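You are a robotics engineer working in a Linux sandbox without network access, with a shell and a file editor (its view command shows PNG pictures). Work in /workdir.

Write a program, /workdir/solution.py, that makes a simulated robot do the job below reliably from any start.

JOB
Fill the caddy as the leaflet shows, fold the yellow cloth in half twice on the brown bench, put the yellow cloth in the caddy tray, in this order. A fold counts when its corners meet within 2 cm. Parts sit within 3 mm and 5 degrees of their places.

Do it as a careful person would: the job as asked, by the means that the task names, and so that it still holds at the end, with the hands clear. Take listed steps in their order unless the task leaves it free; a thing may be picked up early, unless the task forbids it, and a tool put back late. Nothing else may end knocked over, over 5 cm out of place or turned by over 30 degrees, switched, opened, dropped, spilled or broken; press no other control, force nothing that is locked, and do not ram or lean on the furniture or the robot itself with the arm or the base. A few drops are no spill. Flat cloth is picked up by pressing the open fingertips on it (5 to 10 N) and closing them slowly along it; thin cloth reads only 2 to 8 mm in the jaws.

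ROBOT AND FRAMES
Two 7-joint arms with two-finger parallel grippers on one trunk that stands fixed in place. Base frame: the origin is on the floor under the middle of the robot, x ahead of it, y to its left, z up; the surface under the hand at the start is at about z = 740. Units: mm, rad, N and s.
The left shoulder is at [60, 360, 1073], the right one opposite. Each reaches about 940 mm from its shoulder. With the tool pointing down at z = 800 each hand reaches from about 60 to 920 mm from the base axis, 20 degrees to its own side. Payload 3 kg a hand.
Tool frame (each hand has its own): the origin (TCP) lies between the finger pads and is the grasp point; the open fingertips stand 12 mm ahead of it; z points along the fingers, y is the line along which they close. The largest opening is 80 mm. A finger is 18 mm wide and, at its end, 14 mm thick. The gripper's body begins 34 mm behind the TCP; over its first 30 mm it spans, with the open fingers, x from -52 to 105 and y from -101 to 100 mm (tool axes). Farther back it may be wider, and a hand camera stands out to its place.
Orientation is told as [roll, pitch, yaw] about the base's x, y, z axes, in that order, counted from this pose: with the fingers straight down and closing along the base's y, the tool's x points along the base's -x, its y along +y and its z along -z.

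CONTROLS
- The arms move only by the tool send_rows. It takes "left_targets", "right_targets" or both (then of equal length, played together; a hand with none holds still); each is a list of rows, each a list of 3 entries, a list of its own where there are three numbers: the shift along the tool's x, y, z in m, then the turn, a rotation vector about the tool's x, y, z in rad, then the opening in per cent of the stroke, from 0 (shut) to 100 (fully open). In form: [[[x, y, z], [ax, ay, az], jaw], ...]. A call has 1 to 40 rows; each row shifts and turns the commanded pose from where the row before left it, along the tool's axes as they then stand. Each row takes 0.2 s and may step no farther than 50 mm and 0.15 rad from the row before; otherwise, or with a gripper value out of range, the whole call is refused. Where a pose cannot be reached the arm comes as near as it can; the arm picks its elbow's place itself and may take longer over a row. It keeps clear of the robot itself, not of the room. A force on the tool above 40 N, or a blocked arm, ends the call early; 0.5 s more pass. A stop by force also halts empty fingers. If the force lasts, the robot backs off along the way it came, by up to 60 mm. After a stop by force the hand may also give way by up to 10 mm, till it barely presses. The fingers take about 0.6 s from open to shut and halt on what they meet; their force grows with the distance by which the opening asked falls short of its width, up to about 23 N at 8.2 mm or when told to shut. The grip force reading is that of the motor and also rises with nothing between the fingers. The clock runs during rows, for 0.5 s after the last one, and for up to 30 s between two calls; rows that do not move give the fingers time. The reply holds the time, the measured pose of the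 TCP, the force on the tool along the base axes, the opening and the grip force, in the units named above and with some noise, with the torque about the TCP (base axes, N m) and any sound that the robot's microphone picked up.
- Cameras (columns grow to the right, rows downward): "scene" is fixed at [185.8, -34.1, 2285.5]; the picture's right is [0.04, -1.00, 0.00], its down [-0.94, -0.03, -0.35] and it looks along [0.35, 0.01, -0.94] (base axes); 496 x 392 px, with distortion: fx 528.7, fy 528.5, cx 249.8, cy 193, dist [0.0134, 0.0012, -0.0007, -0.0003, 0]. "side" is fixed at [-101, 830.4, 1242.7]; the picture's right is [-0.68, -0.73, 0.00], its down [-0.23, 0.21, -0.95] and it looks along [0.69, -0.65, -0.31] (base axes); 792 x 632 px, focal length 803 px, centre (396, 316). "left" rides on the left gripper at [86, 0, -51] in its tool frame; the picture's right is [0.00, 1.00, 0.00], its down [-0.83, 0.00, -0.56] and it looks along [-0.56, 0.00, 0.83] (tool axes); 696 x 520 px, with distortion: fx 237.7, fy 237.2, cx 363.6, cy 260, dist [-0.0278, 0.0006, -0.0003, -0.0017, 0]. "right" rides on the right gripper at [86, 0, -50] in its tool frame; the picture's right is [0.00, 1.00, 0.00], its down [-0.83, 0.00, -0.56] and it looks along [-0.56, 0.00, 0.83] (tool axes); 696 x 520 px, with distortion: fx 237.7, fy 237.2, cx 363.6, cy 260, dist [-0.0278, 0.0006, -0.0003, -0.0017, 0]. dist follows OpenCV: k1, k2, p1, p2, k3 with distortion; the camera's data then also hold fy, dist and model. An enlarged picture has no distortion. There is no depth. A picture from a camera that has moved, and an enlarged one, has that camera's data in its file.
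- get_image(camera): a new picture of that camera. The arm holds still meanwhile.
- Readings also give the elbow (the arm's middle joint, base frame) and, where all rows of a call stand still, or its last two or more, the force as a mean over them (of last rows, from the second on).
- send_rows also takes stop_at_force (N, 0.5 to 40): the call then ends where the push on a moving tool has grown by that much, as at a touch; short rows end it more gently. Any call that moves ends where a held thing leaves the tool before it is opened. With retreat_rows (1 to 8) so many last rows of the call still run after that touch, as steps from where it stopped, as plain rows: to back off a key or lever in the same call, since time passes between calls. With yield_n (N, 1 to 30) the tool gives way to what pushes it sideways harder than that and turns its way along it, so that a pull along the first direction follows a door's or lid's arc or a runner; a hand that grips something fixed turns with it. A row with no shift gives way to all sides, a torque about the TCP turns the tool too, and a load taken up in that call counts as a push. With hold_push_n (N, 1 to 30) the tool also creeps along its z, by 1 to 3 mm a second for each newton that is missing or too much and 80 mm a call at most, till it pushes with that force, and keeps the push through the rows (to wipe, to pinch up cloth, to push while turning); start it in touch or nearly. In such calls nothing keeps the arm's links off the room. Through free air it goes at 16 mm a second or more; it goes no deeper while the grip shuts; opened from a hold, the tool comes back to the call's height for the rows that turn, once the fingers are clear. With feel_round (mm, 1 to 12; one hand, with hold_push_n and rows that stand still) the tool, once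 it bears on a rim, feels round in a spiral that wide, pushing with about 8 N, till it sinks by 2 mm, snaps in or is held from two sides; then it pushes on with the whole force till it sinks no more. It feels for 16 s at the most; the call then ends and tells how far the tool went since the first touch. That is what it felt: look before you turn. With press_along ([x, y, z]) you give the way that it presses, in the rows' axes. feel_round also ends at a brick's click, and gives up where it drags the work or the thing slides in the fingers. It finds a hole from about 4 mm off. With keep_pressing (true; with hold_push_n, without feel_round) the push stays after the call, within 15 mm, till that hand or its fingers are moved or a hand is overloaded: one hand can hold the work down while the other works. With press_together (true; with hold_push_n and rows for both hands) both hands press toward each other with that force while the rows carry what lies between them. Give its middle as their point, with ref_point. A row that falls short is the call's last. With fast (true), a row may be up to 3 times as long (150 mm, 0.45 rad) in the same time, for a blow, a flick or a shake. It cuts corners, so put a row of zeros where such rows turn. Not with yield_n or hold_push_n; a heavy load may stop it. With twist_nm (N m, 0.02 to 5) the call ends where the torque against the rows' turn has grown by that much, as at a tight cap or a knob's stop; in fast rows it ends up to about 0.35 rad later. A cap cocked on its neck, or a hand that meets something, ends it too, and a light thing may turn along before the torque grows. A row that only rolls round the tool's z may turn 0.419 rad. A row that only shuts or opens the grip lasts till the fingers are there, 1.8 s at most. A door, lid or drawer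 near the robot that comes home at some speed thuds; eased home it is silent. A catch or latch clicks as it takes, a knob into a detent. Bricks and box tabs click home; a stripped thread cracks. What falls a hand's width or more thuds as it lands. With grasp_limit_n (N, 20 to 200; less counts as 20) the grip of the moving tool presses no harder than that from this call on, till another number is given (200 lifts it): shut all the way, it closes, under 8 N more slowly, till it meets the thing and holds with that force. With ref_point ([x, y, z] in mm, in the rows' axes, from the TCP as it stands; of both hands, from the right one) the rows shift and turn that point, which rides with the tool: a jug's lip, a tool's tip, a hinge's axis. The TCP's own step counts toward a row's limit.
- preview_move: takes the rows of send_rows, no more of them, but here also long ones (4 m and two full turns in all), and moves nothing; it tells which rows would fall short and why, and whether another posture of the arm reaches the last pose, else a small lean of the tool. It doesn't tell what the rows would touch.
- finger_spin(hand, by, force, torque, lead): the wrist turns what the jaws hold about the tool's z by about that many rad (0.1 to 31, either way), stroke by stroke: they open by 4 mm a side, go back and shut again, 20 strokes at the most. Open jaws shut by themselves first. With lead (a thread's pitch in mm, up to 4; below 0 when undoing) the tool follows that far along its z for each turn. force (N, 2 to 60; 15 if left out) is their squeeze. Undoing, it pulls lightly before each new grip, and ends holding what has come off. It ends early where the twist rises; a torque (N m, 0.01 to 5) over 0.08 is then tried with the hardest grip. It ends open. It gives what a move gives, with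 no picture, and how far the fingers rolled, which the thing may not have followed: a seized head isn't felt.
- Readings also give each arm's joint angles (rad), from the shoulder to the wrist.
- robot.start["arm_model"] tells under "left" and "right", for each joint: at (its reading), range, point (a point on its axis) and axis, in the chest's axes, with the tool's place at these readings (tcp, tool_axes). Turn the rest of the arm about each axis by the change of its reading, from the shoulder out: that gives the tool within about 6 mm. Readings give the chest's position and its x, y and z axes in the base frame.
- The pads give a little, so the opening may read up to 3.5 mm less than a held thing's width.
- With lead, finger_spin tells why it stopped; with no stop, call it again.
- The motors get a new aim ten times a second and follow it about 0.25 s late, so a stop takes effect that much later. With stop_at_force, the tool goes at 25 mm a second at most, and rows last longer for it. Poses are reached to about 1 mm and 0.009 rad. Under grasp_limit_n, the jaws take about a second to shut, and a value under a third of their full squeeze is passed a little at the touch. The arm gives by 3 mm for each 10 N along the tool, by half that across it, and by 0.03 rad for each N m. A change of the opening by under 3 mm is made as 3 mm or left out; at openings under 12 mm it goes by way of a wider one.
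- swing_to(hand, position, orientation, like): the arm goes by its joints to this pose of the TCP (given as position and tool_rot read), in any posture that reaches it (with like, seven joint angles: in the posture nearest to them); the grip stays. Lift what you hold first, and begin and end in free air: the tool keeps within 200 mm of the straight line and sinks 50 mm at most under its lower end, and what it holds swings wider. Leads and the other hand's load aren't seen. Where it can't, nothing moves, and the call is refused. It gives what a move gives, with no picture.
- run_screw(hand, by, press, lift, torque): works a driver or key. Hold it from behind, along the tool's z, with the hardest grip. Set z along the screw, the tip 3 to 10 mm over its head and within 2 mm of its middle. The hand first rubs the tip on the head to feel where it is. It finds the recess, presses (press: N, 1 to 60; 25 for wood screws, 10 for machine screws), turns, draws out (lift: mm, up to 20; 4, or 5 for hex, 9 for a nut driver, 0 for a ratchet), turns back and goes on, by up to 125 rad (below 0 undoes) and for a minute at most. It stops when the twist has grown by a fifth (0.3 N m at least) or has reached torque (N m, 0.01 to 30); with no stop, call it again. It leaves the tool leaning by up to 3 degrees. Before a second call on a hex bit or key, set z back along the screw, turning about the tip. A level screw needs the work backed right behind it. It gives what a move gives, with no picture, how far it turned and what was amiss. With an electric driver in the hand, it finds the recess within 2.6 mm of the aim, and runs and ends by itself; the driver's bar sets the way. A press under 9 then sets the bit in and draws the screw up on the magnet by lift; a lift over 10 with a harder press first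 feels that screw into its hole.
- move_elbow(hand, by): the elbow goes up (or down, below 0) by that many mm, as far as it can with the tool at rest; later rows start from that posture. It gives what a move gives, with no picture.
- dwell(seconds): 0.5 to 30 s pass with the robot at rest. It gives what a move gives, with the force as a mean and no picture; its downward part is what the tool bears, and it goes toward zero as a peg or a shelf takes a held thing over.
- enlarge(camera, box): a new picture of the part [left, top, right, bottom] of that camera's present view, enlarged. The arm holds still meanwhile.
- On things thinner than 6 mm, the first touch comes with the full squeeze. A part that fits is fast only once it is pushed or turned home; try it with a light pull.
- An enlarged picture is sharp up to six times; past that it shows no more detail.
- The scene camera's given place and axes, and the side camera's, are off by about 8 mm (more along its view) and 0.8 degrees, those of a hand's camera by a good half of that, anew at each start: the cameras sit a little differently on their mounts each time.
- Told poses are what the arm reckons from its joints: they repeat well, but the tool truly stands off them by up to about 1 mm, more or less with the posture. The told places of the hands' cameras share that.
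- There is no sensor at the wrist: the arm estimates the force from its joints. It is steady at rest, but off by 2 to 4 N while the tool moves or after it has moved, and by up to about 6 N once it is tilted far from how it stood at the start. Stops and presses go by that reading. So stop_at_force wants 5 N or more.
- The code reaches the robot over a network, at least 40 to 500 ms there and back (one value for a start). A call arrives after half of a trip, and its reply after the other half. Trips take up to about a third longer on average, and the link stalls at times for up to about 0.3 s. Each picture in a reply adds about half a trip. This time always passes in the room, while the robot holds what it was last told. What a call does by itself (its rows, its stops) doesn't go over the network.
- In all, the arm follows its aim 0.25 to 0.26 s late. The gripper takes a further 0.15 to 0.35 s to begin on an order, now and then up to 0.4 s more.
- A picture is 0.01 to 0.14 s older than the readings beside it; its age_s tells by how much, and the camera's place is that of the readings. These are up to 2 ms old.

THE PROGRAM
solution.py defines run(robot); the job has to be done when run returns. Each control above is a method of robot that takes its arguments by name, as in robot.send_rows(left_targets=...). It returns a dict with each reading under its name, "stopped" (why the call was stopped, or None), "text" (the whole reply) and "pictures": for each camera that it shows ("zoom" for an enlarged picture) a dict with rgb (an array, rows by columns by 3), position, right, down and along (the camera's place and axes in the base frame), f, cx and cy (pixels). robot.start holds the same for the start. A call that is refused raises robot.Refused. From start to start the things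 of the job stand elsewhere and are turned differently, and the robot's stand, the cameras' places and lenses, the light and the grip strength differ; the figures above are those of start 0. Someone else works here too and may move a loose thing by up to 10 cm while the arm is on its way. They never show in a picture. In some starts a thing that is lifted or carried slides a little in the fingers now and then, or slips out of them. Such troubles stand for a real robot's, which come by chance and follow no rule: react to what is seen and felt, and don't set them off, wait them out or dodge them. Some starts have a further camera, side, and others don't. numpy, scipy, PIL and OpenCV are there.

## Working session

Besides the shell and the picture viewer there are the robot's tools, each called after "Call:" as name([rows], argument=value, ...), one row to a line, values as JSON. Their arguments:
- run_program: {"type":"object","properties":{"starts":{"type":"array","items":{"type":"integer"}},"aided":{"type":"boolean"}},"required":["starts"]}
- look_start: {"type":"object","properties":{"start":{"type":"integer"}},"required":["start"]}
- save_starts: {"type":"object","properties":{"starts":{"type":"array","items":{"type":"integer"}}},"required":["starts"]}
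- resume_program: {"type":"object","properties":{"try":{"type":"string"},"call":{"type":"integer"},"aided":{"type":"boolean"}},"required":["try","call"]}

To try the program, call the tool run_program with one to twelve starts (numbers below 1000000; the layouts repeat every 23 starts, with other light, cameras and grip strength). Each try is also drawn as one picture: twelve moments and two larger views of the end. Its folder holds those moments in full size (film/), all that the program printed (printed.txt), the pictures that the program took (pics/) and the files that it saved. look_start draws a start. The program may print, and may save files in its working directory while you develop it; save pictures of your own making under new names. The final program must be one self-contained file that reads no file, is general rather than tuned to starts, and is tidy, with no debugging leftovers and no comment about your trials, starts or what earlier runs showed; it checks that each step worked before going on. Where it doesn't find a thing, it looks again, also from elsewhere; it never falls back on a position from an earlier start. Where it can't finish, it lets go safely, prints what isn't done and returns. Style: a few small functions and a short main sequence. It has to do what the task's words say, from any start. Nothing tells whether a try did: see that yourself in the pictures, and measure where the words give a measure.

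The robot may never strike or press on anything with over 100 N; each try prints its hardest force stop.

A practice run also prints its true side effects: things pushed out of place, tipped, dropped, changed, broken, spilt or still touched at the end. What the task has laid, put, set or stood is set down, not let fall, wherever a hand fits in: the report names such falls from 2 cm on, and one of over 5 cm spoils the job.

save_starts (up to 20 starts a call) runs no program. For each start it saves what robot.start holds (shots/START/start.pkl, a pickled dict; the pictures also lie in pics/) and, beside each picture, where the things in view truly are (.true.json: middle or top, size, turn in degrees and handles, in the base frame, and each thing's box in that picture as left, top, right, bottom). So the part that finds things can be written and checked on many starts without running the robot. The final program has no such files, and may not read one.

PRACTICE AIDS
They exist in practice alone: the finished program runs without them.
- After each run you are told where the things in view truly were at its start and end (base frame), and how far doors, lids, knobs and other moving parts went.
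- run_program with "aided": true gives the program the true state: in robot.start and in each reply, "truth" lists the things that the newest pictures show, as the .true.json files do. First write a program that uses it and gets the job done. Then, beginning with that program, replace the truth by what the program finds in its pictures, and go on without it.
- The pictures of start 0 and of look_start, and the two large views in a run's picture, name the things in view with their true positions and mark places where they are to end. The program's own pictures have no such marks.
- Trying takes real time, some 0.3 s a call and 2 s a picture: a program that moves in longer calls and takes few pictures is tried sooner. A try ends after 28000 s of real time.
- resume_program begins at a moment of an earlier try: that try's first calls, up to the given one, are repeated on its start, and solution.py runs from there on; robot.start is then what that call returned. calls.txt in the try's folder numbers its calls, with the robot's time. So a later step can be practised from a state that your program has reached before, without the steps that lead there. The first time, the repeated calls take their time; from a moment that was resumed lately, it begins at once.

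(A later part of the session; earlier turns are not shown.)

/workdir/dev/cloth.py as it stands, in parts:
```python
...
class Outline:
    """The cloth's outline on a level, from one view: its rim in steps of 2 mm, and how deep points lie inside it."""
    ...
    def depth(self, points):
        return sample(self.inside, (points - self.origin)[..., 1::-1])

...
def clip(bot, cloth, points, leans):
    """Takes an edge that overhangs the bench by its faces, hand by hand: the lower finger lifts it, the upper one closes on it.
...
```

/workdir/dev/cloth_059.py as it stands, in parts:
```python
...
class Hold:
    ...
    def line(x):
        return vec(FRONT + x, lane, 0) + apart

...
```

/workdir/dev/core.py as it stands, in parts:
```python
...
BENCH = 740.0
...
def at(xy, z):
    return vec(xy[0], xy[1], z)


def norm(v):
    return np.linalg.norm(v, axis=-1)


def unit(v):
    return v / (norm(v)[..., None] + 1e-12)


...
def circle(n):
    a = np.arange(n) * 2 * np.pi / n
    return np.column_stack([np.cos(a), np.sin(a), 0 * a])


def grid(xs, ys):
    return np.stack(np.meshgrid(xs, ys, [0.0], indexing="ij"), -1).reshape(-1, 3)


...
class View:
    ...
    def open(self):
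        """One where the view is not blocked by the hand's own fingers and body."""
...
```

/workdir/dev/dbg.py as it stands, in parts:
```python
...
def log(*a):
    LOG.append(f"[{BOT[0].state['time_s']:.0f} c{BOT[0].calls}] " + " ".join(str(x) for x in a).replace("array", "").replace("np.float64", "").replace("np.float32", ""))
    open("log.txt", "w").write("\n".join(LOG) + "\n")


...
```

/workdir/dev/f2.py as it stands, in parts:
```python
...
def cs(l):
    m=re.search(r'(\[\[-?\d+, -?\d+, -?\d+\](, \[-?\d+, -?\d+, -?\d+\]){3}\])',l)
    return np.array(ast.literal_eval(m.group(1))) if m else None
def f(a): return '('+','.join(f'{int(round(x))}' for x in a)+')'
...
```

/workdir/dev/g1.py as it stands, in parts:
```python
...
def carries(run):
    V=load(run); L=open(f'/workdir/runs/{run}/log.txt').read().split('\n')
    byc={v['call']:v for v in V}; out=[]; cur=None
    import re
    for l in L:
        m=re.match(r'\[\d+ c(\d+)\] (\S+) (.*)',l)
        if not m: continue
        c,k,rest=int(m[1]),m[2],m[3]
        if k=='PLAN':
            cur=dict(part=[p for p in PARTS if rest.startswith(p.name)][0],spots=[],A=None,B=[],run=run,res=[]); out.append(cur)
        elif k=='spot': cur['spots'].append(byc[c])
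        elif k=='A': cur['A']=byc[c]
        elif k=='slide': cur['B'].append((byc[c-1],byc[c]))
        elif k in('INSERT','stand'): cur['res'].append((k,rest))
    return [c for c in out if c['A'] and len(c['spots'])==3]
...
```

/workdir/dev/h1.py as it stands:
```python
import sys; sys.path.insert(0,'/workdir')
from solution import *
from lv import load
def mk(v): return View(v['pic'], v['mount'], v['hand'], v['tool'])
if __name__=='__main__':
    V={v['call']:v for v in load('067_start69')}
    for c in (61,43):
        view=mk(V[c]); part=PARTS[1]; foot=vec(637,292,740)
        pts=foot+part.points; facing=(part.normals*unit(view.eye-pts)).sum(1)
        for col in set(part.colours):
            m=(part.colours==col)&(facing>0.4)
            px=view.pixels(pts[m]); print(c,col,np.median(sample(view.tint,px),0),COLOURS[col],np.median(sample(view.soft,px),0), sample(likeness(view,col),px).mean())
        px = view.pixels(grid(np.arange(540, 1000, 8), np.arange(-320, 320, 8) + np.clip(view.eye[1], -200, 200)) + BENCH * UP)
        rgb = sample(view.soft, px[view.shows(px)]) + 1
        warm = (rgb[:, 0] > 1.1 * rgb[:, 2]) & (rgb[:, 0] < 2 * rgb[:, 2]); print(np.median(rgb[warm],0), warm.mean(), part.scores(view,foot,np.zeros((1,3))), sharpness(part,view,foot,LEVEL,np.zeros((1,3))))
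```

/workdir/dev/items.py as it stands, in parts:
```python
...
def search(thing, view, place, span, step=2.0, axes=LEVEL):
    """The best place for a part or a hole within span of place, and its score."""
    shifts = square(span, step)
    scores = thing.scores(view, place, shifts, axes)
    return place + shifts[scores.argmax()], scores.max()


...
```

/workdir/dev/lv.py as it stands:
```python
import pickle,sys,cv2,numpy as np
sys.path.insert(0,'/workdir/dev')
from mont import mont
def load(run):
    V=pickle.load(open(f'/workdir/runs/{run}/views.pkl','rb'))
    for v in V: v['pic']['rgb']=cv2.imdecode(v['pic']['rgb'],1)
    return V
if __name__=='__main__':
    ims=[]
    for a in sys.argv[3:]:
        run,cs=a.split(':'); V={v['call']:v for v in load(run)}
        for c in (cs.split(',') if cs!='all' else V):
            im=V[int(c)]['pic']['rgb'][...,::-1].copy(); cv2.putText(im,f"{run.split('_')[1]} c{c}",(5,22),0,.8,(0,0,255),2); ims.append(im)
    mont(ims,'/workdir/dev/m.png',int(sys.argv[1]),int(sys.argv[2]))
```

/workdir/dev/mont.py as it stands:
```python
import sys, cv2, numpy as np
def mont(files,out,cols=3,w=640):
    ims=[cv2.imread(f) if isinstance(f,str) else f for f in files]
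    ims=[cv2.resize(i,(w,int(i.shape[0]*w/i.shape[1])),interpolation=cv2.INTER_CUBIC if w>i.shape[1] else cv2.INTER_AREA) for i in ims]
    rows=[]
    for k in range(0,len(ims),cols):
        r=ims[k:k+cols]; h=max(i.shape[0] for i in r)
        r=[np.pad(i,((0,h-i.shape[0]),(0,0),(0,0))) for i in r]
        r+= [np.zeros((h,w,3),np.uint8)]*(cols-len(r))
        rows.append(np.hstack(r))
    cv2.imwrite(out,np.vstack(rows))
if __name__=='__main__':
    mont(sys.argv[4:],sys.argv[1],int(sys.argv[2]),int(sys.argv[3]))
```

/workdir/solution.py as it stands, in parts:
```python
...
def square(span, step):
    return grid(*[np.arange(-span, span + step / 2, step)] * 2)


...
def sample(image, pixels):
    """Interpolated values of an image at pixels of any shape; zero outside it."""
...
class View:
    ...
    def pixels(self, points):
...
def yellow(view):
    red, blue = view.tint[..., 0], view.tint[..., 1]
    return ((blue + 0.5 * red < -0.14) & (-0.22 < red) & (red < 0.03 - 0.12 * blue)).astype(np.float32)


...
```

View /workdir/dev/m.png

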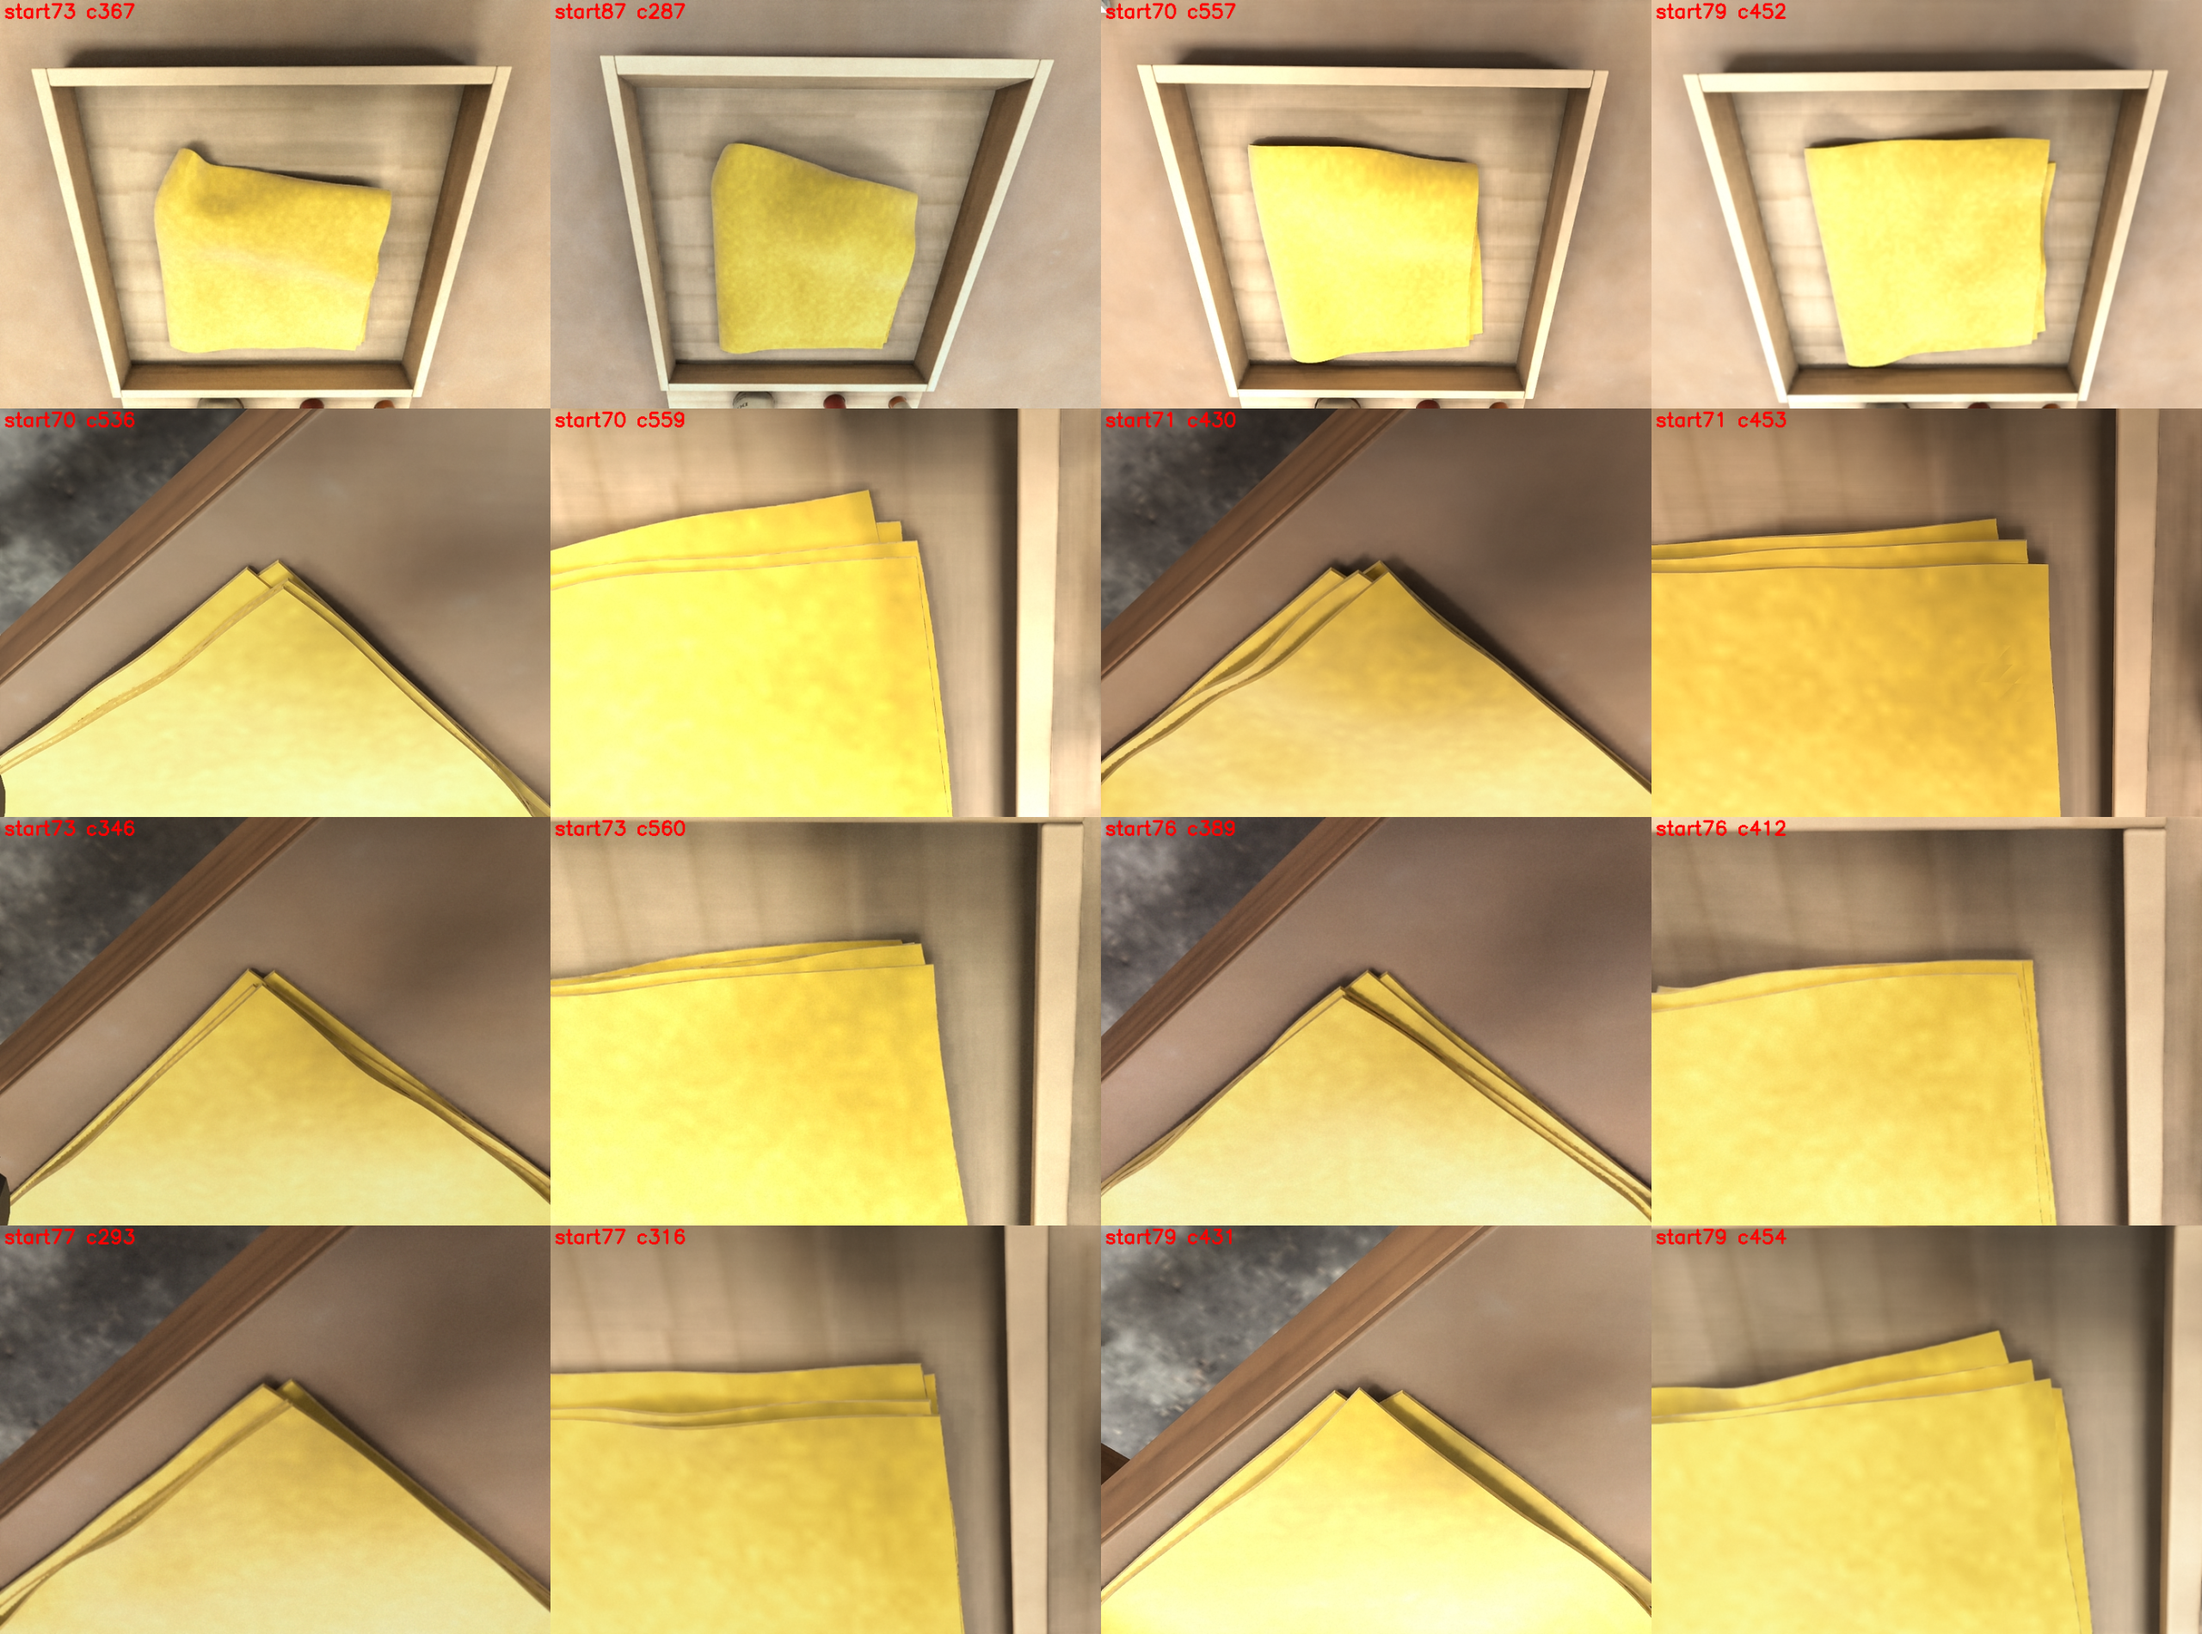

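```bash
cd /workdir/dev; cat > f4.py <<'E'
import sys,glob,re,ast
import numpy as np
exec(open('f2.py').read().split('for r in sorted')[0])
def pts(l): return np.array([[float(x) for x in m.split()] for m in re.findall(r'\(\[([-\d. ]+)\]\)',l.split('TRUE')[0])[:2]],dtype=object)
for r in sorted(sum([glob.glob(f'/workdir/runs/{p}') for p in sys.argv[1].split(',')],[])):
    L=open(r+'/log.txt').read().split('\n')
    for i,l in enumerate(L):
        if f' STATE {sys.argv[2]} fold' in l:
            c=cs(l); near=np.argsort(c[:,0])[:2]; near=near[np.argsort(-c[near,1])]; out=[]
            for m in L[i+1:]:
                k=m.split()[2]
                if k in('clipped','laid'):
                    P=pts(m).astype(float); e=cs(m.split('TRUE')[-1])
                    if sys.argv[2]=='1': out.append(f"{k[:4]} {f(e[near].mean(0)-np.r_[P[0],740])}")
                    else: out.append(f"{k[:4]} {f(e[near[0]]-np.r_[P[0],740])} {f(e[near[1]]-np.r_[P[1],740])}")
                    if k=='laid': out.append(re.findall(r'\(\[([-\d. ]+)\]\)',m)[2]+' head %.1f'%np.degrees(np.arctan2(P[1,0]-P[0,0],P[0,1]-P[1,1]))+' span %.0f/%.0f'%(np.hypot(*(P[0]-P[1])),s0))
                    else: s0=np.hypot(*(P[0]-P[1]))
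                if k=='STATE':
                    e=cs(m); out.append('end '+(f(e[near].mean(0)-np.r_[P[0],740]) if sys.argv[2]=='1' else f(e[near[0]]-np.r_[P[0],740])+f(e[near[1]]-np.r_[P[1],740]))); break
            print(r[-2:],' | '.join(out))
E
python f4.py '066*,067*' 1;  python f4.py '066*,067*' 0
```

```text
Traceback (most recent call last):
  File "/workdir/dev/f4.py", line 14, in <module>
    if sys.argv[2]=='1': out.append(f"{k[:4]} {f(e[near].mean(0)-np.r_[P[0],740])}")
                                                                       ~^^^
IndexError: index 0 is out of bounds for axis 0 with size 0
Traceback (most recent call last):
  File "/workdir/dev/f4.py", line 15, in <module>
    else: out.append(f"{k[:4]} {f(e[near[0]]-np.r_[P[0],740])} {f(e[near[1]]-np.r_[P[1],740])}")
                                                   ~^^^
IndexError: index 0 is out of bounds for axis 0 with size 0
```

```bash
cd /workdir/dev; sed -i "s/if k in('clipped','laid'):/if k in('clipped','laid') and len(pts(m)):/" f4.py; grep "\] clipped\|\] laid" ../runs/066_start1/log.txt | head -2; python f4.py '066*,067*' 1;  python f4.py '066*,067*' 0
```

```text
[184 c24] clipped 0.7 [2.0, 2.5] [([517. , 358.6]), ([517. ,  84.5])] TRUE [[729, 60, 748], [502, 69, 767], [505, 372, 759], [737, 374, 745]] open 0.86 top 767.0
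[203 c30] laid [2.0, 2.0] [([546.8, 342.6]), ([580.1,  68.5])] [([ 0.6, -0. , -0. ]), ([ 0.2,  0. , -0.5])] TRUE [[553, 46, 742], [564, 53, 777], [536, 357, 772], [527, 358, 741]] open 0.52 top 777.0Traceback (most recent call last):
  File "/workdir/dev/f4.py", line 19, in <module>
    e=cs(m); out.append('end '+(f(e[near].mean(0)-np.r_[P[0],740]) if sys.argv[2]=='1' else f(e[near[0]]-np.r_[P[0],740])+f(e[near[1]]-np.r_[P[1],740]))); break
                                                        ^
NameError: name 'P' is not defined
Traceback (most recent call last):
  File "/workdir/dev/f4.py", line 19, in <module>
    e=cs(m); out.append('end '+(f(e[near].mean(0)-np.r_[P[0],740]) if sys.argv[2]=='1' else f(e[near[0]]-np.r_[P[0],740])+f(e[near[1]]-np.r_[P[1],740]))); break
                                                                                                               ^
NameError: name 'P' is not defined
```

```bash
cd /workdir/dev; sed -i 's/for x in m.split()\] for m in re.findall(r.\\(\\\[(\[-\\d. \]+)/for x in m.replace(","," ").split()] for m in re.findall(r'"'"'\\(\\[([-\\d., ]+)/; s/\[-\\d. \]+/[-\\d., ]+/g' f4.py; python f4.py '066*,067*' 1;  python f4.py '066*,067*' 0
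```

```text
t1 clip (-12,12,18) | laid (-12,11,32) | -0. , -0.6, -0.5 head -3.7 span 110/108 | end (-19,15,8)
70 clip (-12,13,16) | laid (-11,13,32) | 0.2, 0. , 1.  head -4.4 span 110/108 | end (-21,14,6)
71 clip (-10,14,16) | laid (-11,14,32) | -0.5,  0.1,  0.8 head 0.2 span 97/109 | end (-17,22,6)
73 clip (-12,10,18) | laid (-12,9,32) | -0.4, -1.1,  0.3 head 5.3 span 105/107 | end (-24,11,4)
73 clip (-14,11,24) | laid (-15,11,35) | -0.4, -0.2,  0.  head 5.5 span 108/106 | end (-30,9,4)
76 clip (-12,12,23) | laid (-13,12,34) |  0.2,  0.1, -0.1 head 0.7 span 107/105 | end (-29,9,6)
77 clip (-12,13,16) | laid (-12,13,30) | -0.4, -0.1, -0.4 head 0.7 span 105/108 | end (-19,15,7)
79 clip (-12,14,20) | laid (-13,13,32) |  0.1, -0.4, -0.9 head -0.1 span 94/103 | end (-23,19,4)
87 clip (-12,10,18) | laid (-12,11,31) |  0.4,  0.3, -0.9 head 2.1 span 107/108 | end (-26,11,10)
t1 clip (-12,13,19) (-15,-16,27) | laid (-11,14,32) (-16,-16,37) |  0.6, -0. , -0.  head 6.9 span 276/274 | end (-19,14,3)(-25,-22,15)
70 clip (-11,13,18) (-16,-18,28) | laid (-11,13,31) (-16,-17,39) | -0.6, -0.1,  0.5 head 4.3 span 279/277 | end (-23,13,3)(-30,-22,2)
71 clip (-14,18,20) (-13,-18,19) | laid (-13,19,35) (-13,-19,32) | -0.2,  0.5,  0.7 head 3.4 span 273/271 | end (-23,20,3)(-27,-19,2)
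73 clip (-12,13,19) (-13,-20,20) | laid (-14,12,35) (-14,-21,33) |  0. , -0.4,  0.9 head -0.2 span 279/277 | end (-26,13,4)(-26,-22,3)
73 clip (-15,9,27) (-11,-16,17) | laid (-16,10,37) (-10,-17,31) |  0.9,  1.2, -0.7 head -5.5 span 278/276 | end (-27,17,3)(-19,-17,2)
76 clip (-11,15,18) (-13,-18,23) | laid (-12,13,34) (-14,-19,36) | -0.3, -0.5,  1.  head 3.5 span 277/275 | end (-31,13,2)(-24,-23,3)
76 clip (-12,12,17) (-13,-20,20) | laid (-12,13,32) (-12,-19,33) | -0.6,  0.7,  0.5 head 0.9 span 279/277 | end (-22,15,3)(-18,-20,4)
77 clip (-12,13,17) (-14,-19,22) | laid (-12,14,31) (-14,-19,36) | -0.7,  0.7,  1.  head 4.6 span 279/277 | end (-21,13,2)(-23,-24,5)
79 clip (-12,13,23) (1,-5,4) | laid (-13,14,34) (0,-4,16) |  0.4, -0.7, -0.3 head -1.4 span 271/269 | end (-24,19,5)(-20,-13,3)
87 clip (-13,16,21) (-15,-14,20) | laid (-15,15,34) (-14,-15,34) | -0.6, -1.1,  0.  head -0.4 span 275/273 | end (-22,19,2)(-25,-19,7)
```

```bash
cd /workdir/dev; cat > h3.py <<'E'
from h1 import *
import glob,os,pickle,re
from scipy.ndimage import uniform_filter1d
from mont import mont
import solution
solution.log=lambda *a:None
def cases(pat):
    out=[]
    for r in sorted(sum([glob.glob('/workdir/runs/'+p) for p in pat.split(',')],[])):
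        run=os.path.basename(r); cs=[int(c) for c in re.findall(r' c(\d+)\] CLOSE',open(r+'/log.txt').read())]
        if not cs: continue
        V=load(run); idx={v['call']:i for i,v in enumerate(V)}
        for c in cs: out.append((run,V[idx[c]-1],V[idx[c]]))
    return out
if __name__=='__main__':
    C=cases('066*,067*'); pickle.dump(C,open('h3.pkl','wb'))
    for run,a,b in C:
        v=mk(b); t=np.array([t for t in b['truth'] if t['name'].endswith('cloth')][0]['own_corners']); m=np.array([t for t in b['truth'] if t['name'].endswith('cloth')][0]['centre'])
        p=t.mean(0)+0.25*(m-t.mean(0))+square(8,2); px=v.pixels(p)
        w=mk(a); px2=w.pixels(m+square(40,10))
        print(run,b['call'],np.median(sample(v.soft,px),0).round(),np.median(sample(v.tint,px),0),sample(yellow(v),px).mean().round(2),'|',np.median(sample(w.soft,px2),0).round(),np.median(sample(w.tint,px2),0))
E
python h3.py
```

```text
066_start1 78 [193. 155.  71.] [-0.02 -0.48  0.34] 1.0 | [205. 161.  57.] [-0.   -0.7   0.08]
066_start1 101 [176. 143.  53.] [ 0.02 -0.66  0.04] 1.0 | [221. 183.  73.] [ 0.01 -0.67  0.14]
067_start70 536 [239. 214. 105.] [ 0.06 -0.18 -0.13] 0.0 | [208. 185.  74.] [-0.03 -0.63  0.08]
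067_start70 559 [255. 240.  91.] [-0.09 -0.56 -0.03] 1.0 | [255. 255. 132.] [-0.16 -0.38  0.1 ]
067_start71 430 [218. 177.  78.] [ 0.07 -0.25 -0.25] 0.0 | [215. 173.  62.] [ 0.   -0.7  -0.02]
067_start71 453 [219. 172.  62.] [ 0.02 -0.67  0.1 ] 1.0 | [254. 213.  86.] [-0.03 -0.61  0.01]
067_start73 346 [222. 191.  84.] [ 0.06 -0.22 -0.16] 0.29 | [238. 201.  75.] [-0.01 -0.69  0.02]
067_start73 537 [215. 183.  81.] [ 0.05 -0.19 -0.15] 0.46 | [236. 201.  76.] [-0.02 -0.67  0.03]
067_start73 560 [250. 214.  79.] [ 0.15 -0.35 -0.24] 0.0 | [254. 233. 103.] [-0.04 -0.51 -0.04]
067_start76 389 [237. 204. 101.] [ 0.05 -0.17 -0.12] 0.16 | [223. 188.  79.] [-0.02 -0.64  0.05]
067_start76 412 [245. 211.  88.] [ 0.09 -0.28 -0.19] 0.0 | [252. 231. 121.] [-0.07 -0.37  0.05]
067_start77 293 [219. 187.  92.] [ 0.07 -0.18 -0.17] 0.02 | [236. 197.  74.] [-0.01 -0.69 -0.01]
067_start77 316 [218. 184.  72.] [ 0.04 -0.42 -0.19] 1.0 | [233. 204.  88.] [-0.02 -0.55  0.  ]
067_start79 431 [254. 237. 122.] [ 0.07 -0.19 -0.11] 0.09 | [254. 223.  90.] [-0.03 -0.67  0.05]
067_start79 454 [243. 215.  93.] [-0.01 -0.54  0.07] 1.0 | [255. 251. 130.] [-0.12 -0.37  0.06]
067_start87 265 [239. 205. 106.] [ 0.04 -0.1  -0.11] 0.0 | [231. 194.  73.] [-0.   -0.69  0.03]
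```

```bash
cd /workdir/dev; cat > h4.py <<'E'
from h3 import *
def stagger(view, cloth, k, dbg):
    corners = cloth.corners()
    ways = unit(corners[[k - 1, k + 1]] - corners[k])
    steps = np.arange(-22, 42, 0.25)
    points = corners[k] + (grid(steps, steps)[:, :2] @ ways).reshape(len(steps), -1, 3)
    light = np.log(sample(view.soft, view.pixels(points)) + 30)
    arms = []
    for axis in (0, 1):
        slope = norm(gaussian_filter(light, ((3, 1.2, 0), (1.2, 3, 0))[axis], order=(axis, 1 - axis, 0)))
        slope = maximum_filter1d(slope, 5, axis=1 - axis)
        arms.append(minimum_filter1d(slope, 11, axis=axis, origin=-5))
    S = np.minimum(*arms) * (cloth.depth(points + 5 * ways.sum(0)) > 0)
    found = (S > TH) & (S == maximum_filter(S, 9))
    P = points[found]
    im = np.clip(np.exp(light) - 30, 0, 255).astype(np.uint8)[..., ::-1].copy()
    for i, j in np.argwhere(found): cv2.circle(im, (int(j), int(i)), 3, (255, 0, 0), 1)
    dbg.append(im); dbg.append(np.clip(np.dstack(arms + [S]) * 255 / (4*TH), 0, 255).astype(np.uint8))
    return norm(P[:, None] - P).max(initial=0), np.sort(S[found])[::-1][:8]
TH=float(sys.argv[1])
C=pickle.load(open('h3.pkl','rb')); ims=[]
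np.set_printoptions(precision=3)
for run,a,b in C:
    T=[t for t in b['truth'] if t['name'].endswith('cloth')][0]; t=np.array(T['own_corners']); m=np.array(T['centre'])
    tray=b['hand']=='right'
    cloth=Outline(mk(a),m,752 if tray else BENCH,200)
    s,v=stagger(mk(b),cloth,int(tray),ims)
    print(run,b['call'],'tray' if tray else 'bench',round(s,1),'true',norm(t[:,None,:2]-t[:,:2]).max().round(1),v)
mont(ims,'/workdir/dev/m.png',8,280)
E
python h4.py 0.012
```

```text
066_start1 78 bench 47.3 true 12.8 [0.17  0.103 0.087 0.055 0.055 0.051 0.051 0.051]
066_start1 101 tray 59.7 true 18.4 [0.12  0.12  0.107 0.074 0.071 0.071 0.071 0.022]
067_start70 536 bench 64.5 true 10.0 [0.149 0.149 0.097 0.082 0.055 0.055 0.055 0.055]
067_start70 559 tray 42.2 true 17.2 [0.147 0.147 0.121 0.107 0.107 0.041 0.034 0.034]
067_start71 430 bench 54.2 true 12.0 [0.199 0.171 0.171 0.171 0.141 0.125 0.09  0.062]
067_start71 453 tray 29.0 true 15.0 [0.149 0.145 0.132 0.132 0.059 0.054 0.054 0.054]
067_start73 346 bench 43.6 true 6.4 [0.135 0.135 0.124 0.074 0.074 0.074 0.072 0.072]
067_start73 537 bench 57.4 true 7.1 [0.153 0.136 0.136 0.056 0.056 0.056 0.056 0.048]
067_start73 560 tray 41.1 true 8.6 [0.166 0.166 0.098 0.04  0.04  0.04  0.036 0.036]
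067_start76 389 bench 51.3 true 11.4 [0.175 0.125 0.125 0.125 0.119 0.089 0.081 0.081]
067_start76 412 tray 28.4 true 4.2 [0.11  0.03  0.027 0.026 0.026 0.023 0.023 0.023]
067_start77 293 bench 56.2 true 7.6 [0.164 0.117 0.089 0.089 0.089 0.075 0.069 0.069]
067_start77 316 tray 48.4 true 10.8 [0.093 0.093 0.093 0.082 0.082 0.082 0.082 0.082]
067_start79 431 bench 43.1 true 17.0 [0.202 0.183 0.103 0.103 0.103 0.103 0.103 0.103]
067_start79 454 tray 54.9 true 19.1 [0.175 0.141 0.069 0.061 0.061 0.061 0.061 0.032]
067_start87 265 bench 58.9 true 8.1 [0.156 0.112 0.112 0.11  0.11  0.11  0.11  0.109]
```

View /workdir/dev/m.png

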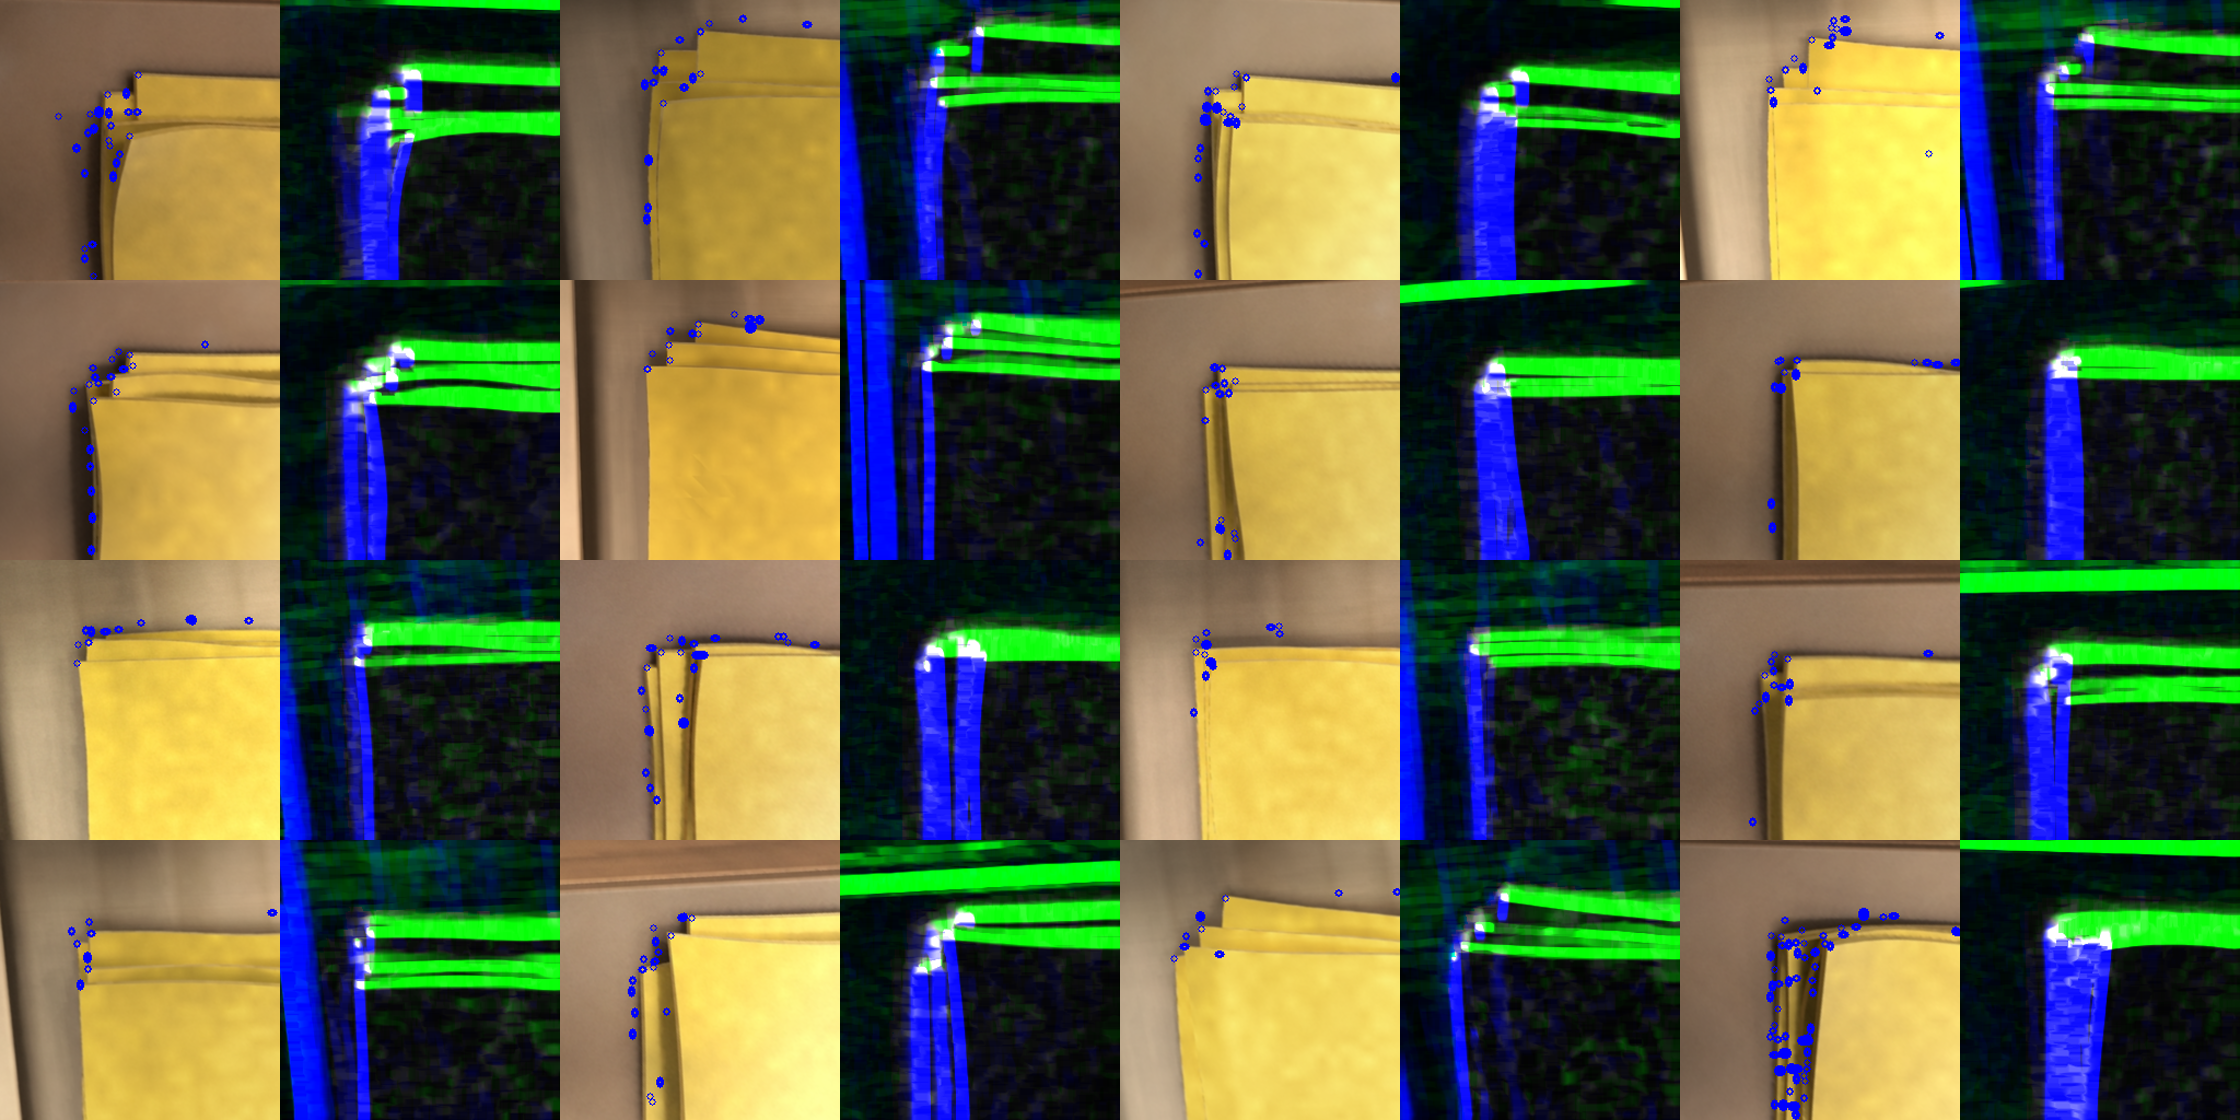

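```bash
cd /workdir/dev; python - <<'E'
s=open('h4.py').read()
s=s.replace('''    arms = []
    for axis in (0, 1):
        slope = norm(gaussian_filter(light, ((3, 1.2, 0), (1.2, 3, 0))[axis], order=(axis, 1 - axis, 0)))
        slope = maximum_filter1d(slope, 5, axis=1 - axis)
        arms.append(minimum_filter1d(slope, 11, axis=axis, origin=-5))
''','''    slopes = [norm(gaussian_filter(light, (1.3, 1.3, 0), order=order)) for order in ((0, 1, 0), (1, 0, 0))]
    arms = [uniform_filter1d(maximum_filter1d(slopes[k] - LEAK * slopes[1 - k], 3, axis=1 - k), 12, axis=k, origin=-6) for k in (0, 1)]
''').replace('TH=float(sys.argv[1])','TH=float(sys.argv[1]); LEAK=float(sys.argv[2])').replace("S == maximum_filter(S, 9)","S == maximum_filter(S, 13)")
open('h4.py','w').write(s)
E
for a in "0.02 0.5" "0.03 0.5" "0.02 1" "0.015 1" "0.03 1"; do echo $a: $(python h4.py $a | awk '{print $4"/"$6}'); done; python h4.py 0.02 1 >/dev/null
```

```text
0.02 0.5: 18.1/12.8 19.2/18.4 11.0/10.0 17.1/17.2 17.7/12.0 16.0/15.0 6.5/6.4 4.1/7.1 5.3/8.6 12.3/11.4 4.2/4.2 11.2/7.6 12.5/10.8 16.4/17.0 18.8/19.1 11.6/8.1
0.03 0.5: 17.9/12.8 19.2/18.4 11.0/10.0 17.1/17.2 15.1/12.0 16.0/15.0 6.5/6.4 4.1/7.1 5.3/8.6 12.3/11.4 4.2/4.2 11.2/7.6 12.5/10.8 16.4/17.0 18.8/19.1 11.6/8.1
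0.02 1: 17.7/12.8 19.2/18.4 11.0/10.0 17.1/17.2 15.0/12.0 16.0/15.0 6.5/6.4 3.9/7.1 5.3/8.6 12.5/11.4 4.2/4.2 11.2/7.6 12.3/10.8 16.2/17.0 18.8/19.1 11.6/8.1
0.015 1: 17.7/12.8 19.2/18.4 11.0/10.0 17.1/17.2 15.0/12.0 16.0/15.0 6.5/6.4 3.9/7.1 5.3/8.6 12.5/11.4 6.8/4.2 11.2/7.6 12.3/10.8 16.2/17.0 18.8/19.1 11.6/8.1
0.03 1: 17.7/12.8 19.2/18.4 11.0/10.0 17.1/17.2 15.0/12.0 16.0/15.0 6.5/6.4 3.9/7.1 5.3/8.6 12.5/11.4 0.0/4.2 11.2/7.6 12.3/10.8 16.2/17.0 18.8/19.1 11.6/8.1
```

```bash
cd /workdir; cat dev/tops.py; grep "\] open \|STATE . open_out\|STATE None" runs/067_start70/log.txt | sed -e 's/^\[[0-9]* //' -e 's/HALF.*//' | tr '\n' ' ' | cut -c1-900; echo;  grep "\] open \|STATE . open_out\|STATE None" runs/067_start71/log.txt | sed -e 's/^\[[0-9]* //' -e 's/HALF.*//' | tr '\n' ' ' | cut -c1-900
```

```text
import sys,glob,os; sys.path.insert(0,'/workdir/dev')
from lv import *
for f in ('core','items','fill','cloth'): exec(open(f'/workdir/dev/{f}.py').read())
np.set_printoptions(suppress=True,precision=1,linewidth=200)
log=lambda *a:None
def mkview(v): return View(v['pic'],v['mount'],v['hand'],v['tool'])
def cloth_truth(v):
    t=[x for x in v['truth'] or [] if 'cloth' in x['name']]
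    return t[0] if t else None
def tops(pattern):
    out=[]; last=None
    for r in sorted(glob.glob(f'/workdir/runs/{pattern}')):
        for v in load(os.path.basename(r)):
            t=cloth_truth(v)
            if v['hand']=='left' and abs(v['tool'][0][2]-1080)<5 and v['tool'][2]>70 and t and t['own_corners']!=last:
                out.append((os.path.basename(r),v)); last=t['own_corners']
    return out
c188] SEEN 0.24 True TRUE [[691, 232, 741], [744, 120, 741], [753, 212, 796], [802, 356, 741]] open 0.25 top 801.0 c188] STATE None open_out 0 0  c195] pinched [3.7, 6.2] TRUE [[710, 245, 741], [728, 133, 741], [764, 192, 766], [804, 331, 741]] open 0.21 top 797.0 c197] stretched 243 [3.7, 4.8] TRUE [[547, 78, 933], [607, 33, 1031], [642, 210, 958], [590, 297, 1028]] open 0.2 top 1084.0 c199] laid [3.7, 4.8] TRUE [[648, 77, 741], [789, 57, 741], [689, 246, 741], [749, 328, 741]] open 0.26 top 784.0 c206] SEEN 0.35 True TRUE [[669, 80, 741], [839, 71, 741], [698, 232, 741], [768, 348, 741]] open 0.33 top 782.0 c206] open 282 [0.92 0.69] False 0.35 c206] STATE 0 open_out 0 0  c213] pinched [5.3, 3.9] TRUE [[693, 81, 741], [832, 61, 741], [687, 231, 741], [773, 328, 741]] open 0.28 top 790.0 c215] stretched 224 [3.7, 3.9] TRUE [[574, 87, 1038], [571, 144, 802], [541, 319, 909], [581, 347, 1

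c181] SEEN 0.22 True TRUE [[760, -23, 741], [789, -143, 741], [790, -53, 796], [819, 107, 741]] open 0.22 top 805.0 c181] STATE None open_out 0 0  c188] pinched [3.5, 3.5] TRUE [[766, -22, 741], [795, -144, 741], [820, -15, 769], [813, 106, 745]] open 0.18 top 779.0 c190] stretched 233 [3.5, 3.5] TRUE [[623, -61, 984], [592, -173, 1001], [623, 90, 1042], [636, 138, 1028]] open 0.18 top 1080.0 c192] laid [3.2, 3.5] TRUE [[737, -90, 741], [733, -155, 768], [804, 93, 757], [807, 100, 749]] open 0.22 top 782.0 c199] SEEN 0.29 True TRUE [[752, -92, 741], [764, -183, 746], [853, 85, 742], [825, 92, 753]] open 0.28 top 784.0 c199] open 304 [0.   0.88] False 0.29 c199] STATE 0 open_out 0 0  c205] pinched [5.4, 2.6] TRUE [[751, -91, 741], [760, -169, 748], [859, 89, 789], [821, 85, 760]] open 0.29 top 793.0 c207] stretched 227 [5.1, 2.6] TRUE [[525, 12, 882], [552, -99, 1052], [621, 135, 1082], [
```

```bash
cd /workdir/dev; cat > h5.py <<'E'
# montage of the cloth before each opening step, with grips (red) and true corners (blue)
from h1 import *
import re,glob,os
from mont import mont
ims=[]
for run in sys.argv[1].split(','):
    L=open(f'/workdir/runs/{run}/log.txt').read().split('\n'); V={v['call']:v for v in load(run)}
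    for i,l in enumerate(L):
        m=re.search(r' c(\d+)\] STATE \S+ open_out',l)
        if not m: continue
        v=V[int(m.group(1))]; view=mk(v); T=[t for t in v['truth'] if t['name'].endswith('cloth')][0]; c=at(T['centre'],742)
        px=view.pixels(c+grid(-np.arange(-220,220.),-np.arange(-220,220.)).reshape(440,440,3)); im=sample(view.rgb,px)[...,::-1].copy()
        to=lambda p:(int(220-(p[1]-c[1])),int(220-(p[0]-c[0])))
        for k,p in enumerate(T['own_corners']): cv2.putText(im,str(k),to(p),0,.6,(255,0,0),2); cv2.circle(im,to(p),3,(255,0,0),-1)
        txt=''
        for n in L[i+1:]:
            if ' STATE ' in n: break
            if '] AT ' in n:
                for x,y,a,b in np.array(n.split('AT')[1].split(),float).reshape(-1,4): cv2.line(im,to((x-33*a,y-33*b)),to((x+33*a,y+33*b)),(0,0,255),3)
            if 'TROUBLE' in n: txt+=' T'
        cv2.putText(im,f"{run[-2:]} c{m.group(1)}{txt}",(5,20),0,.7,(255,255,255),2); ims.append(im)
mont(ims,'/workdir/dev/m.png',int(sys.argv[2]),int(sys.argv[3]))
E
python h5.py 067_start70,067_start71 6 360
```

```text
(no output)
```

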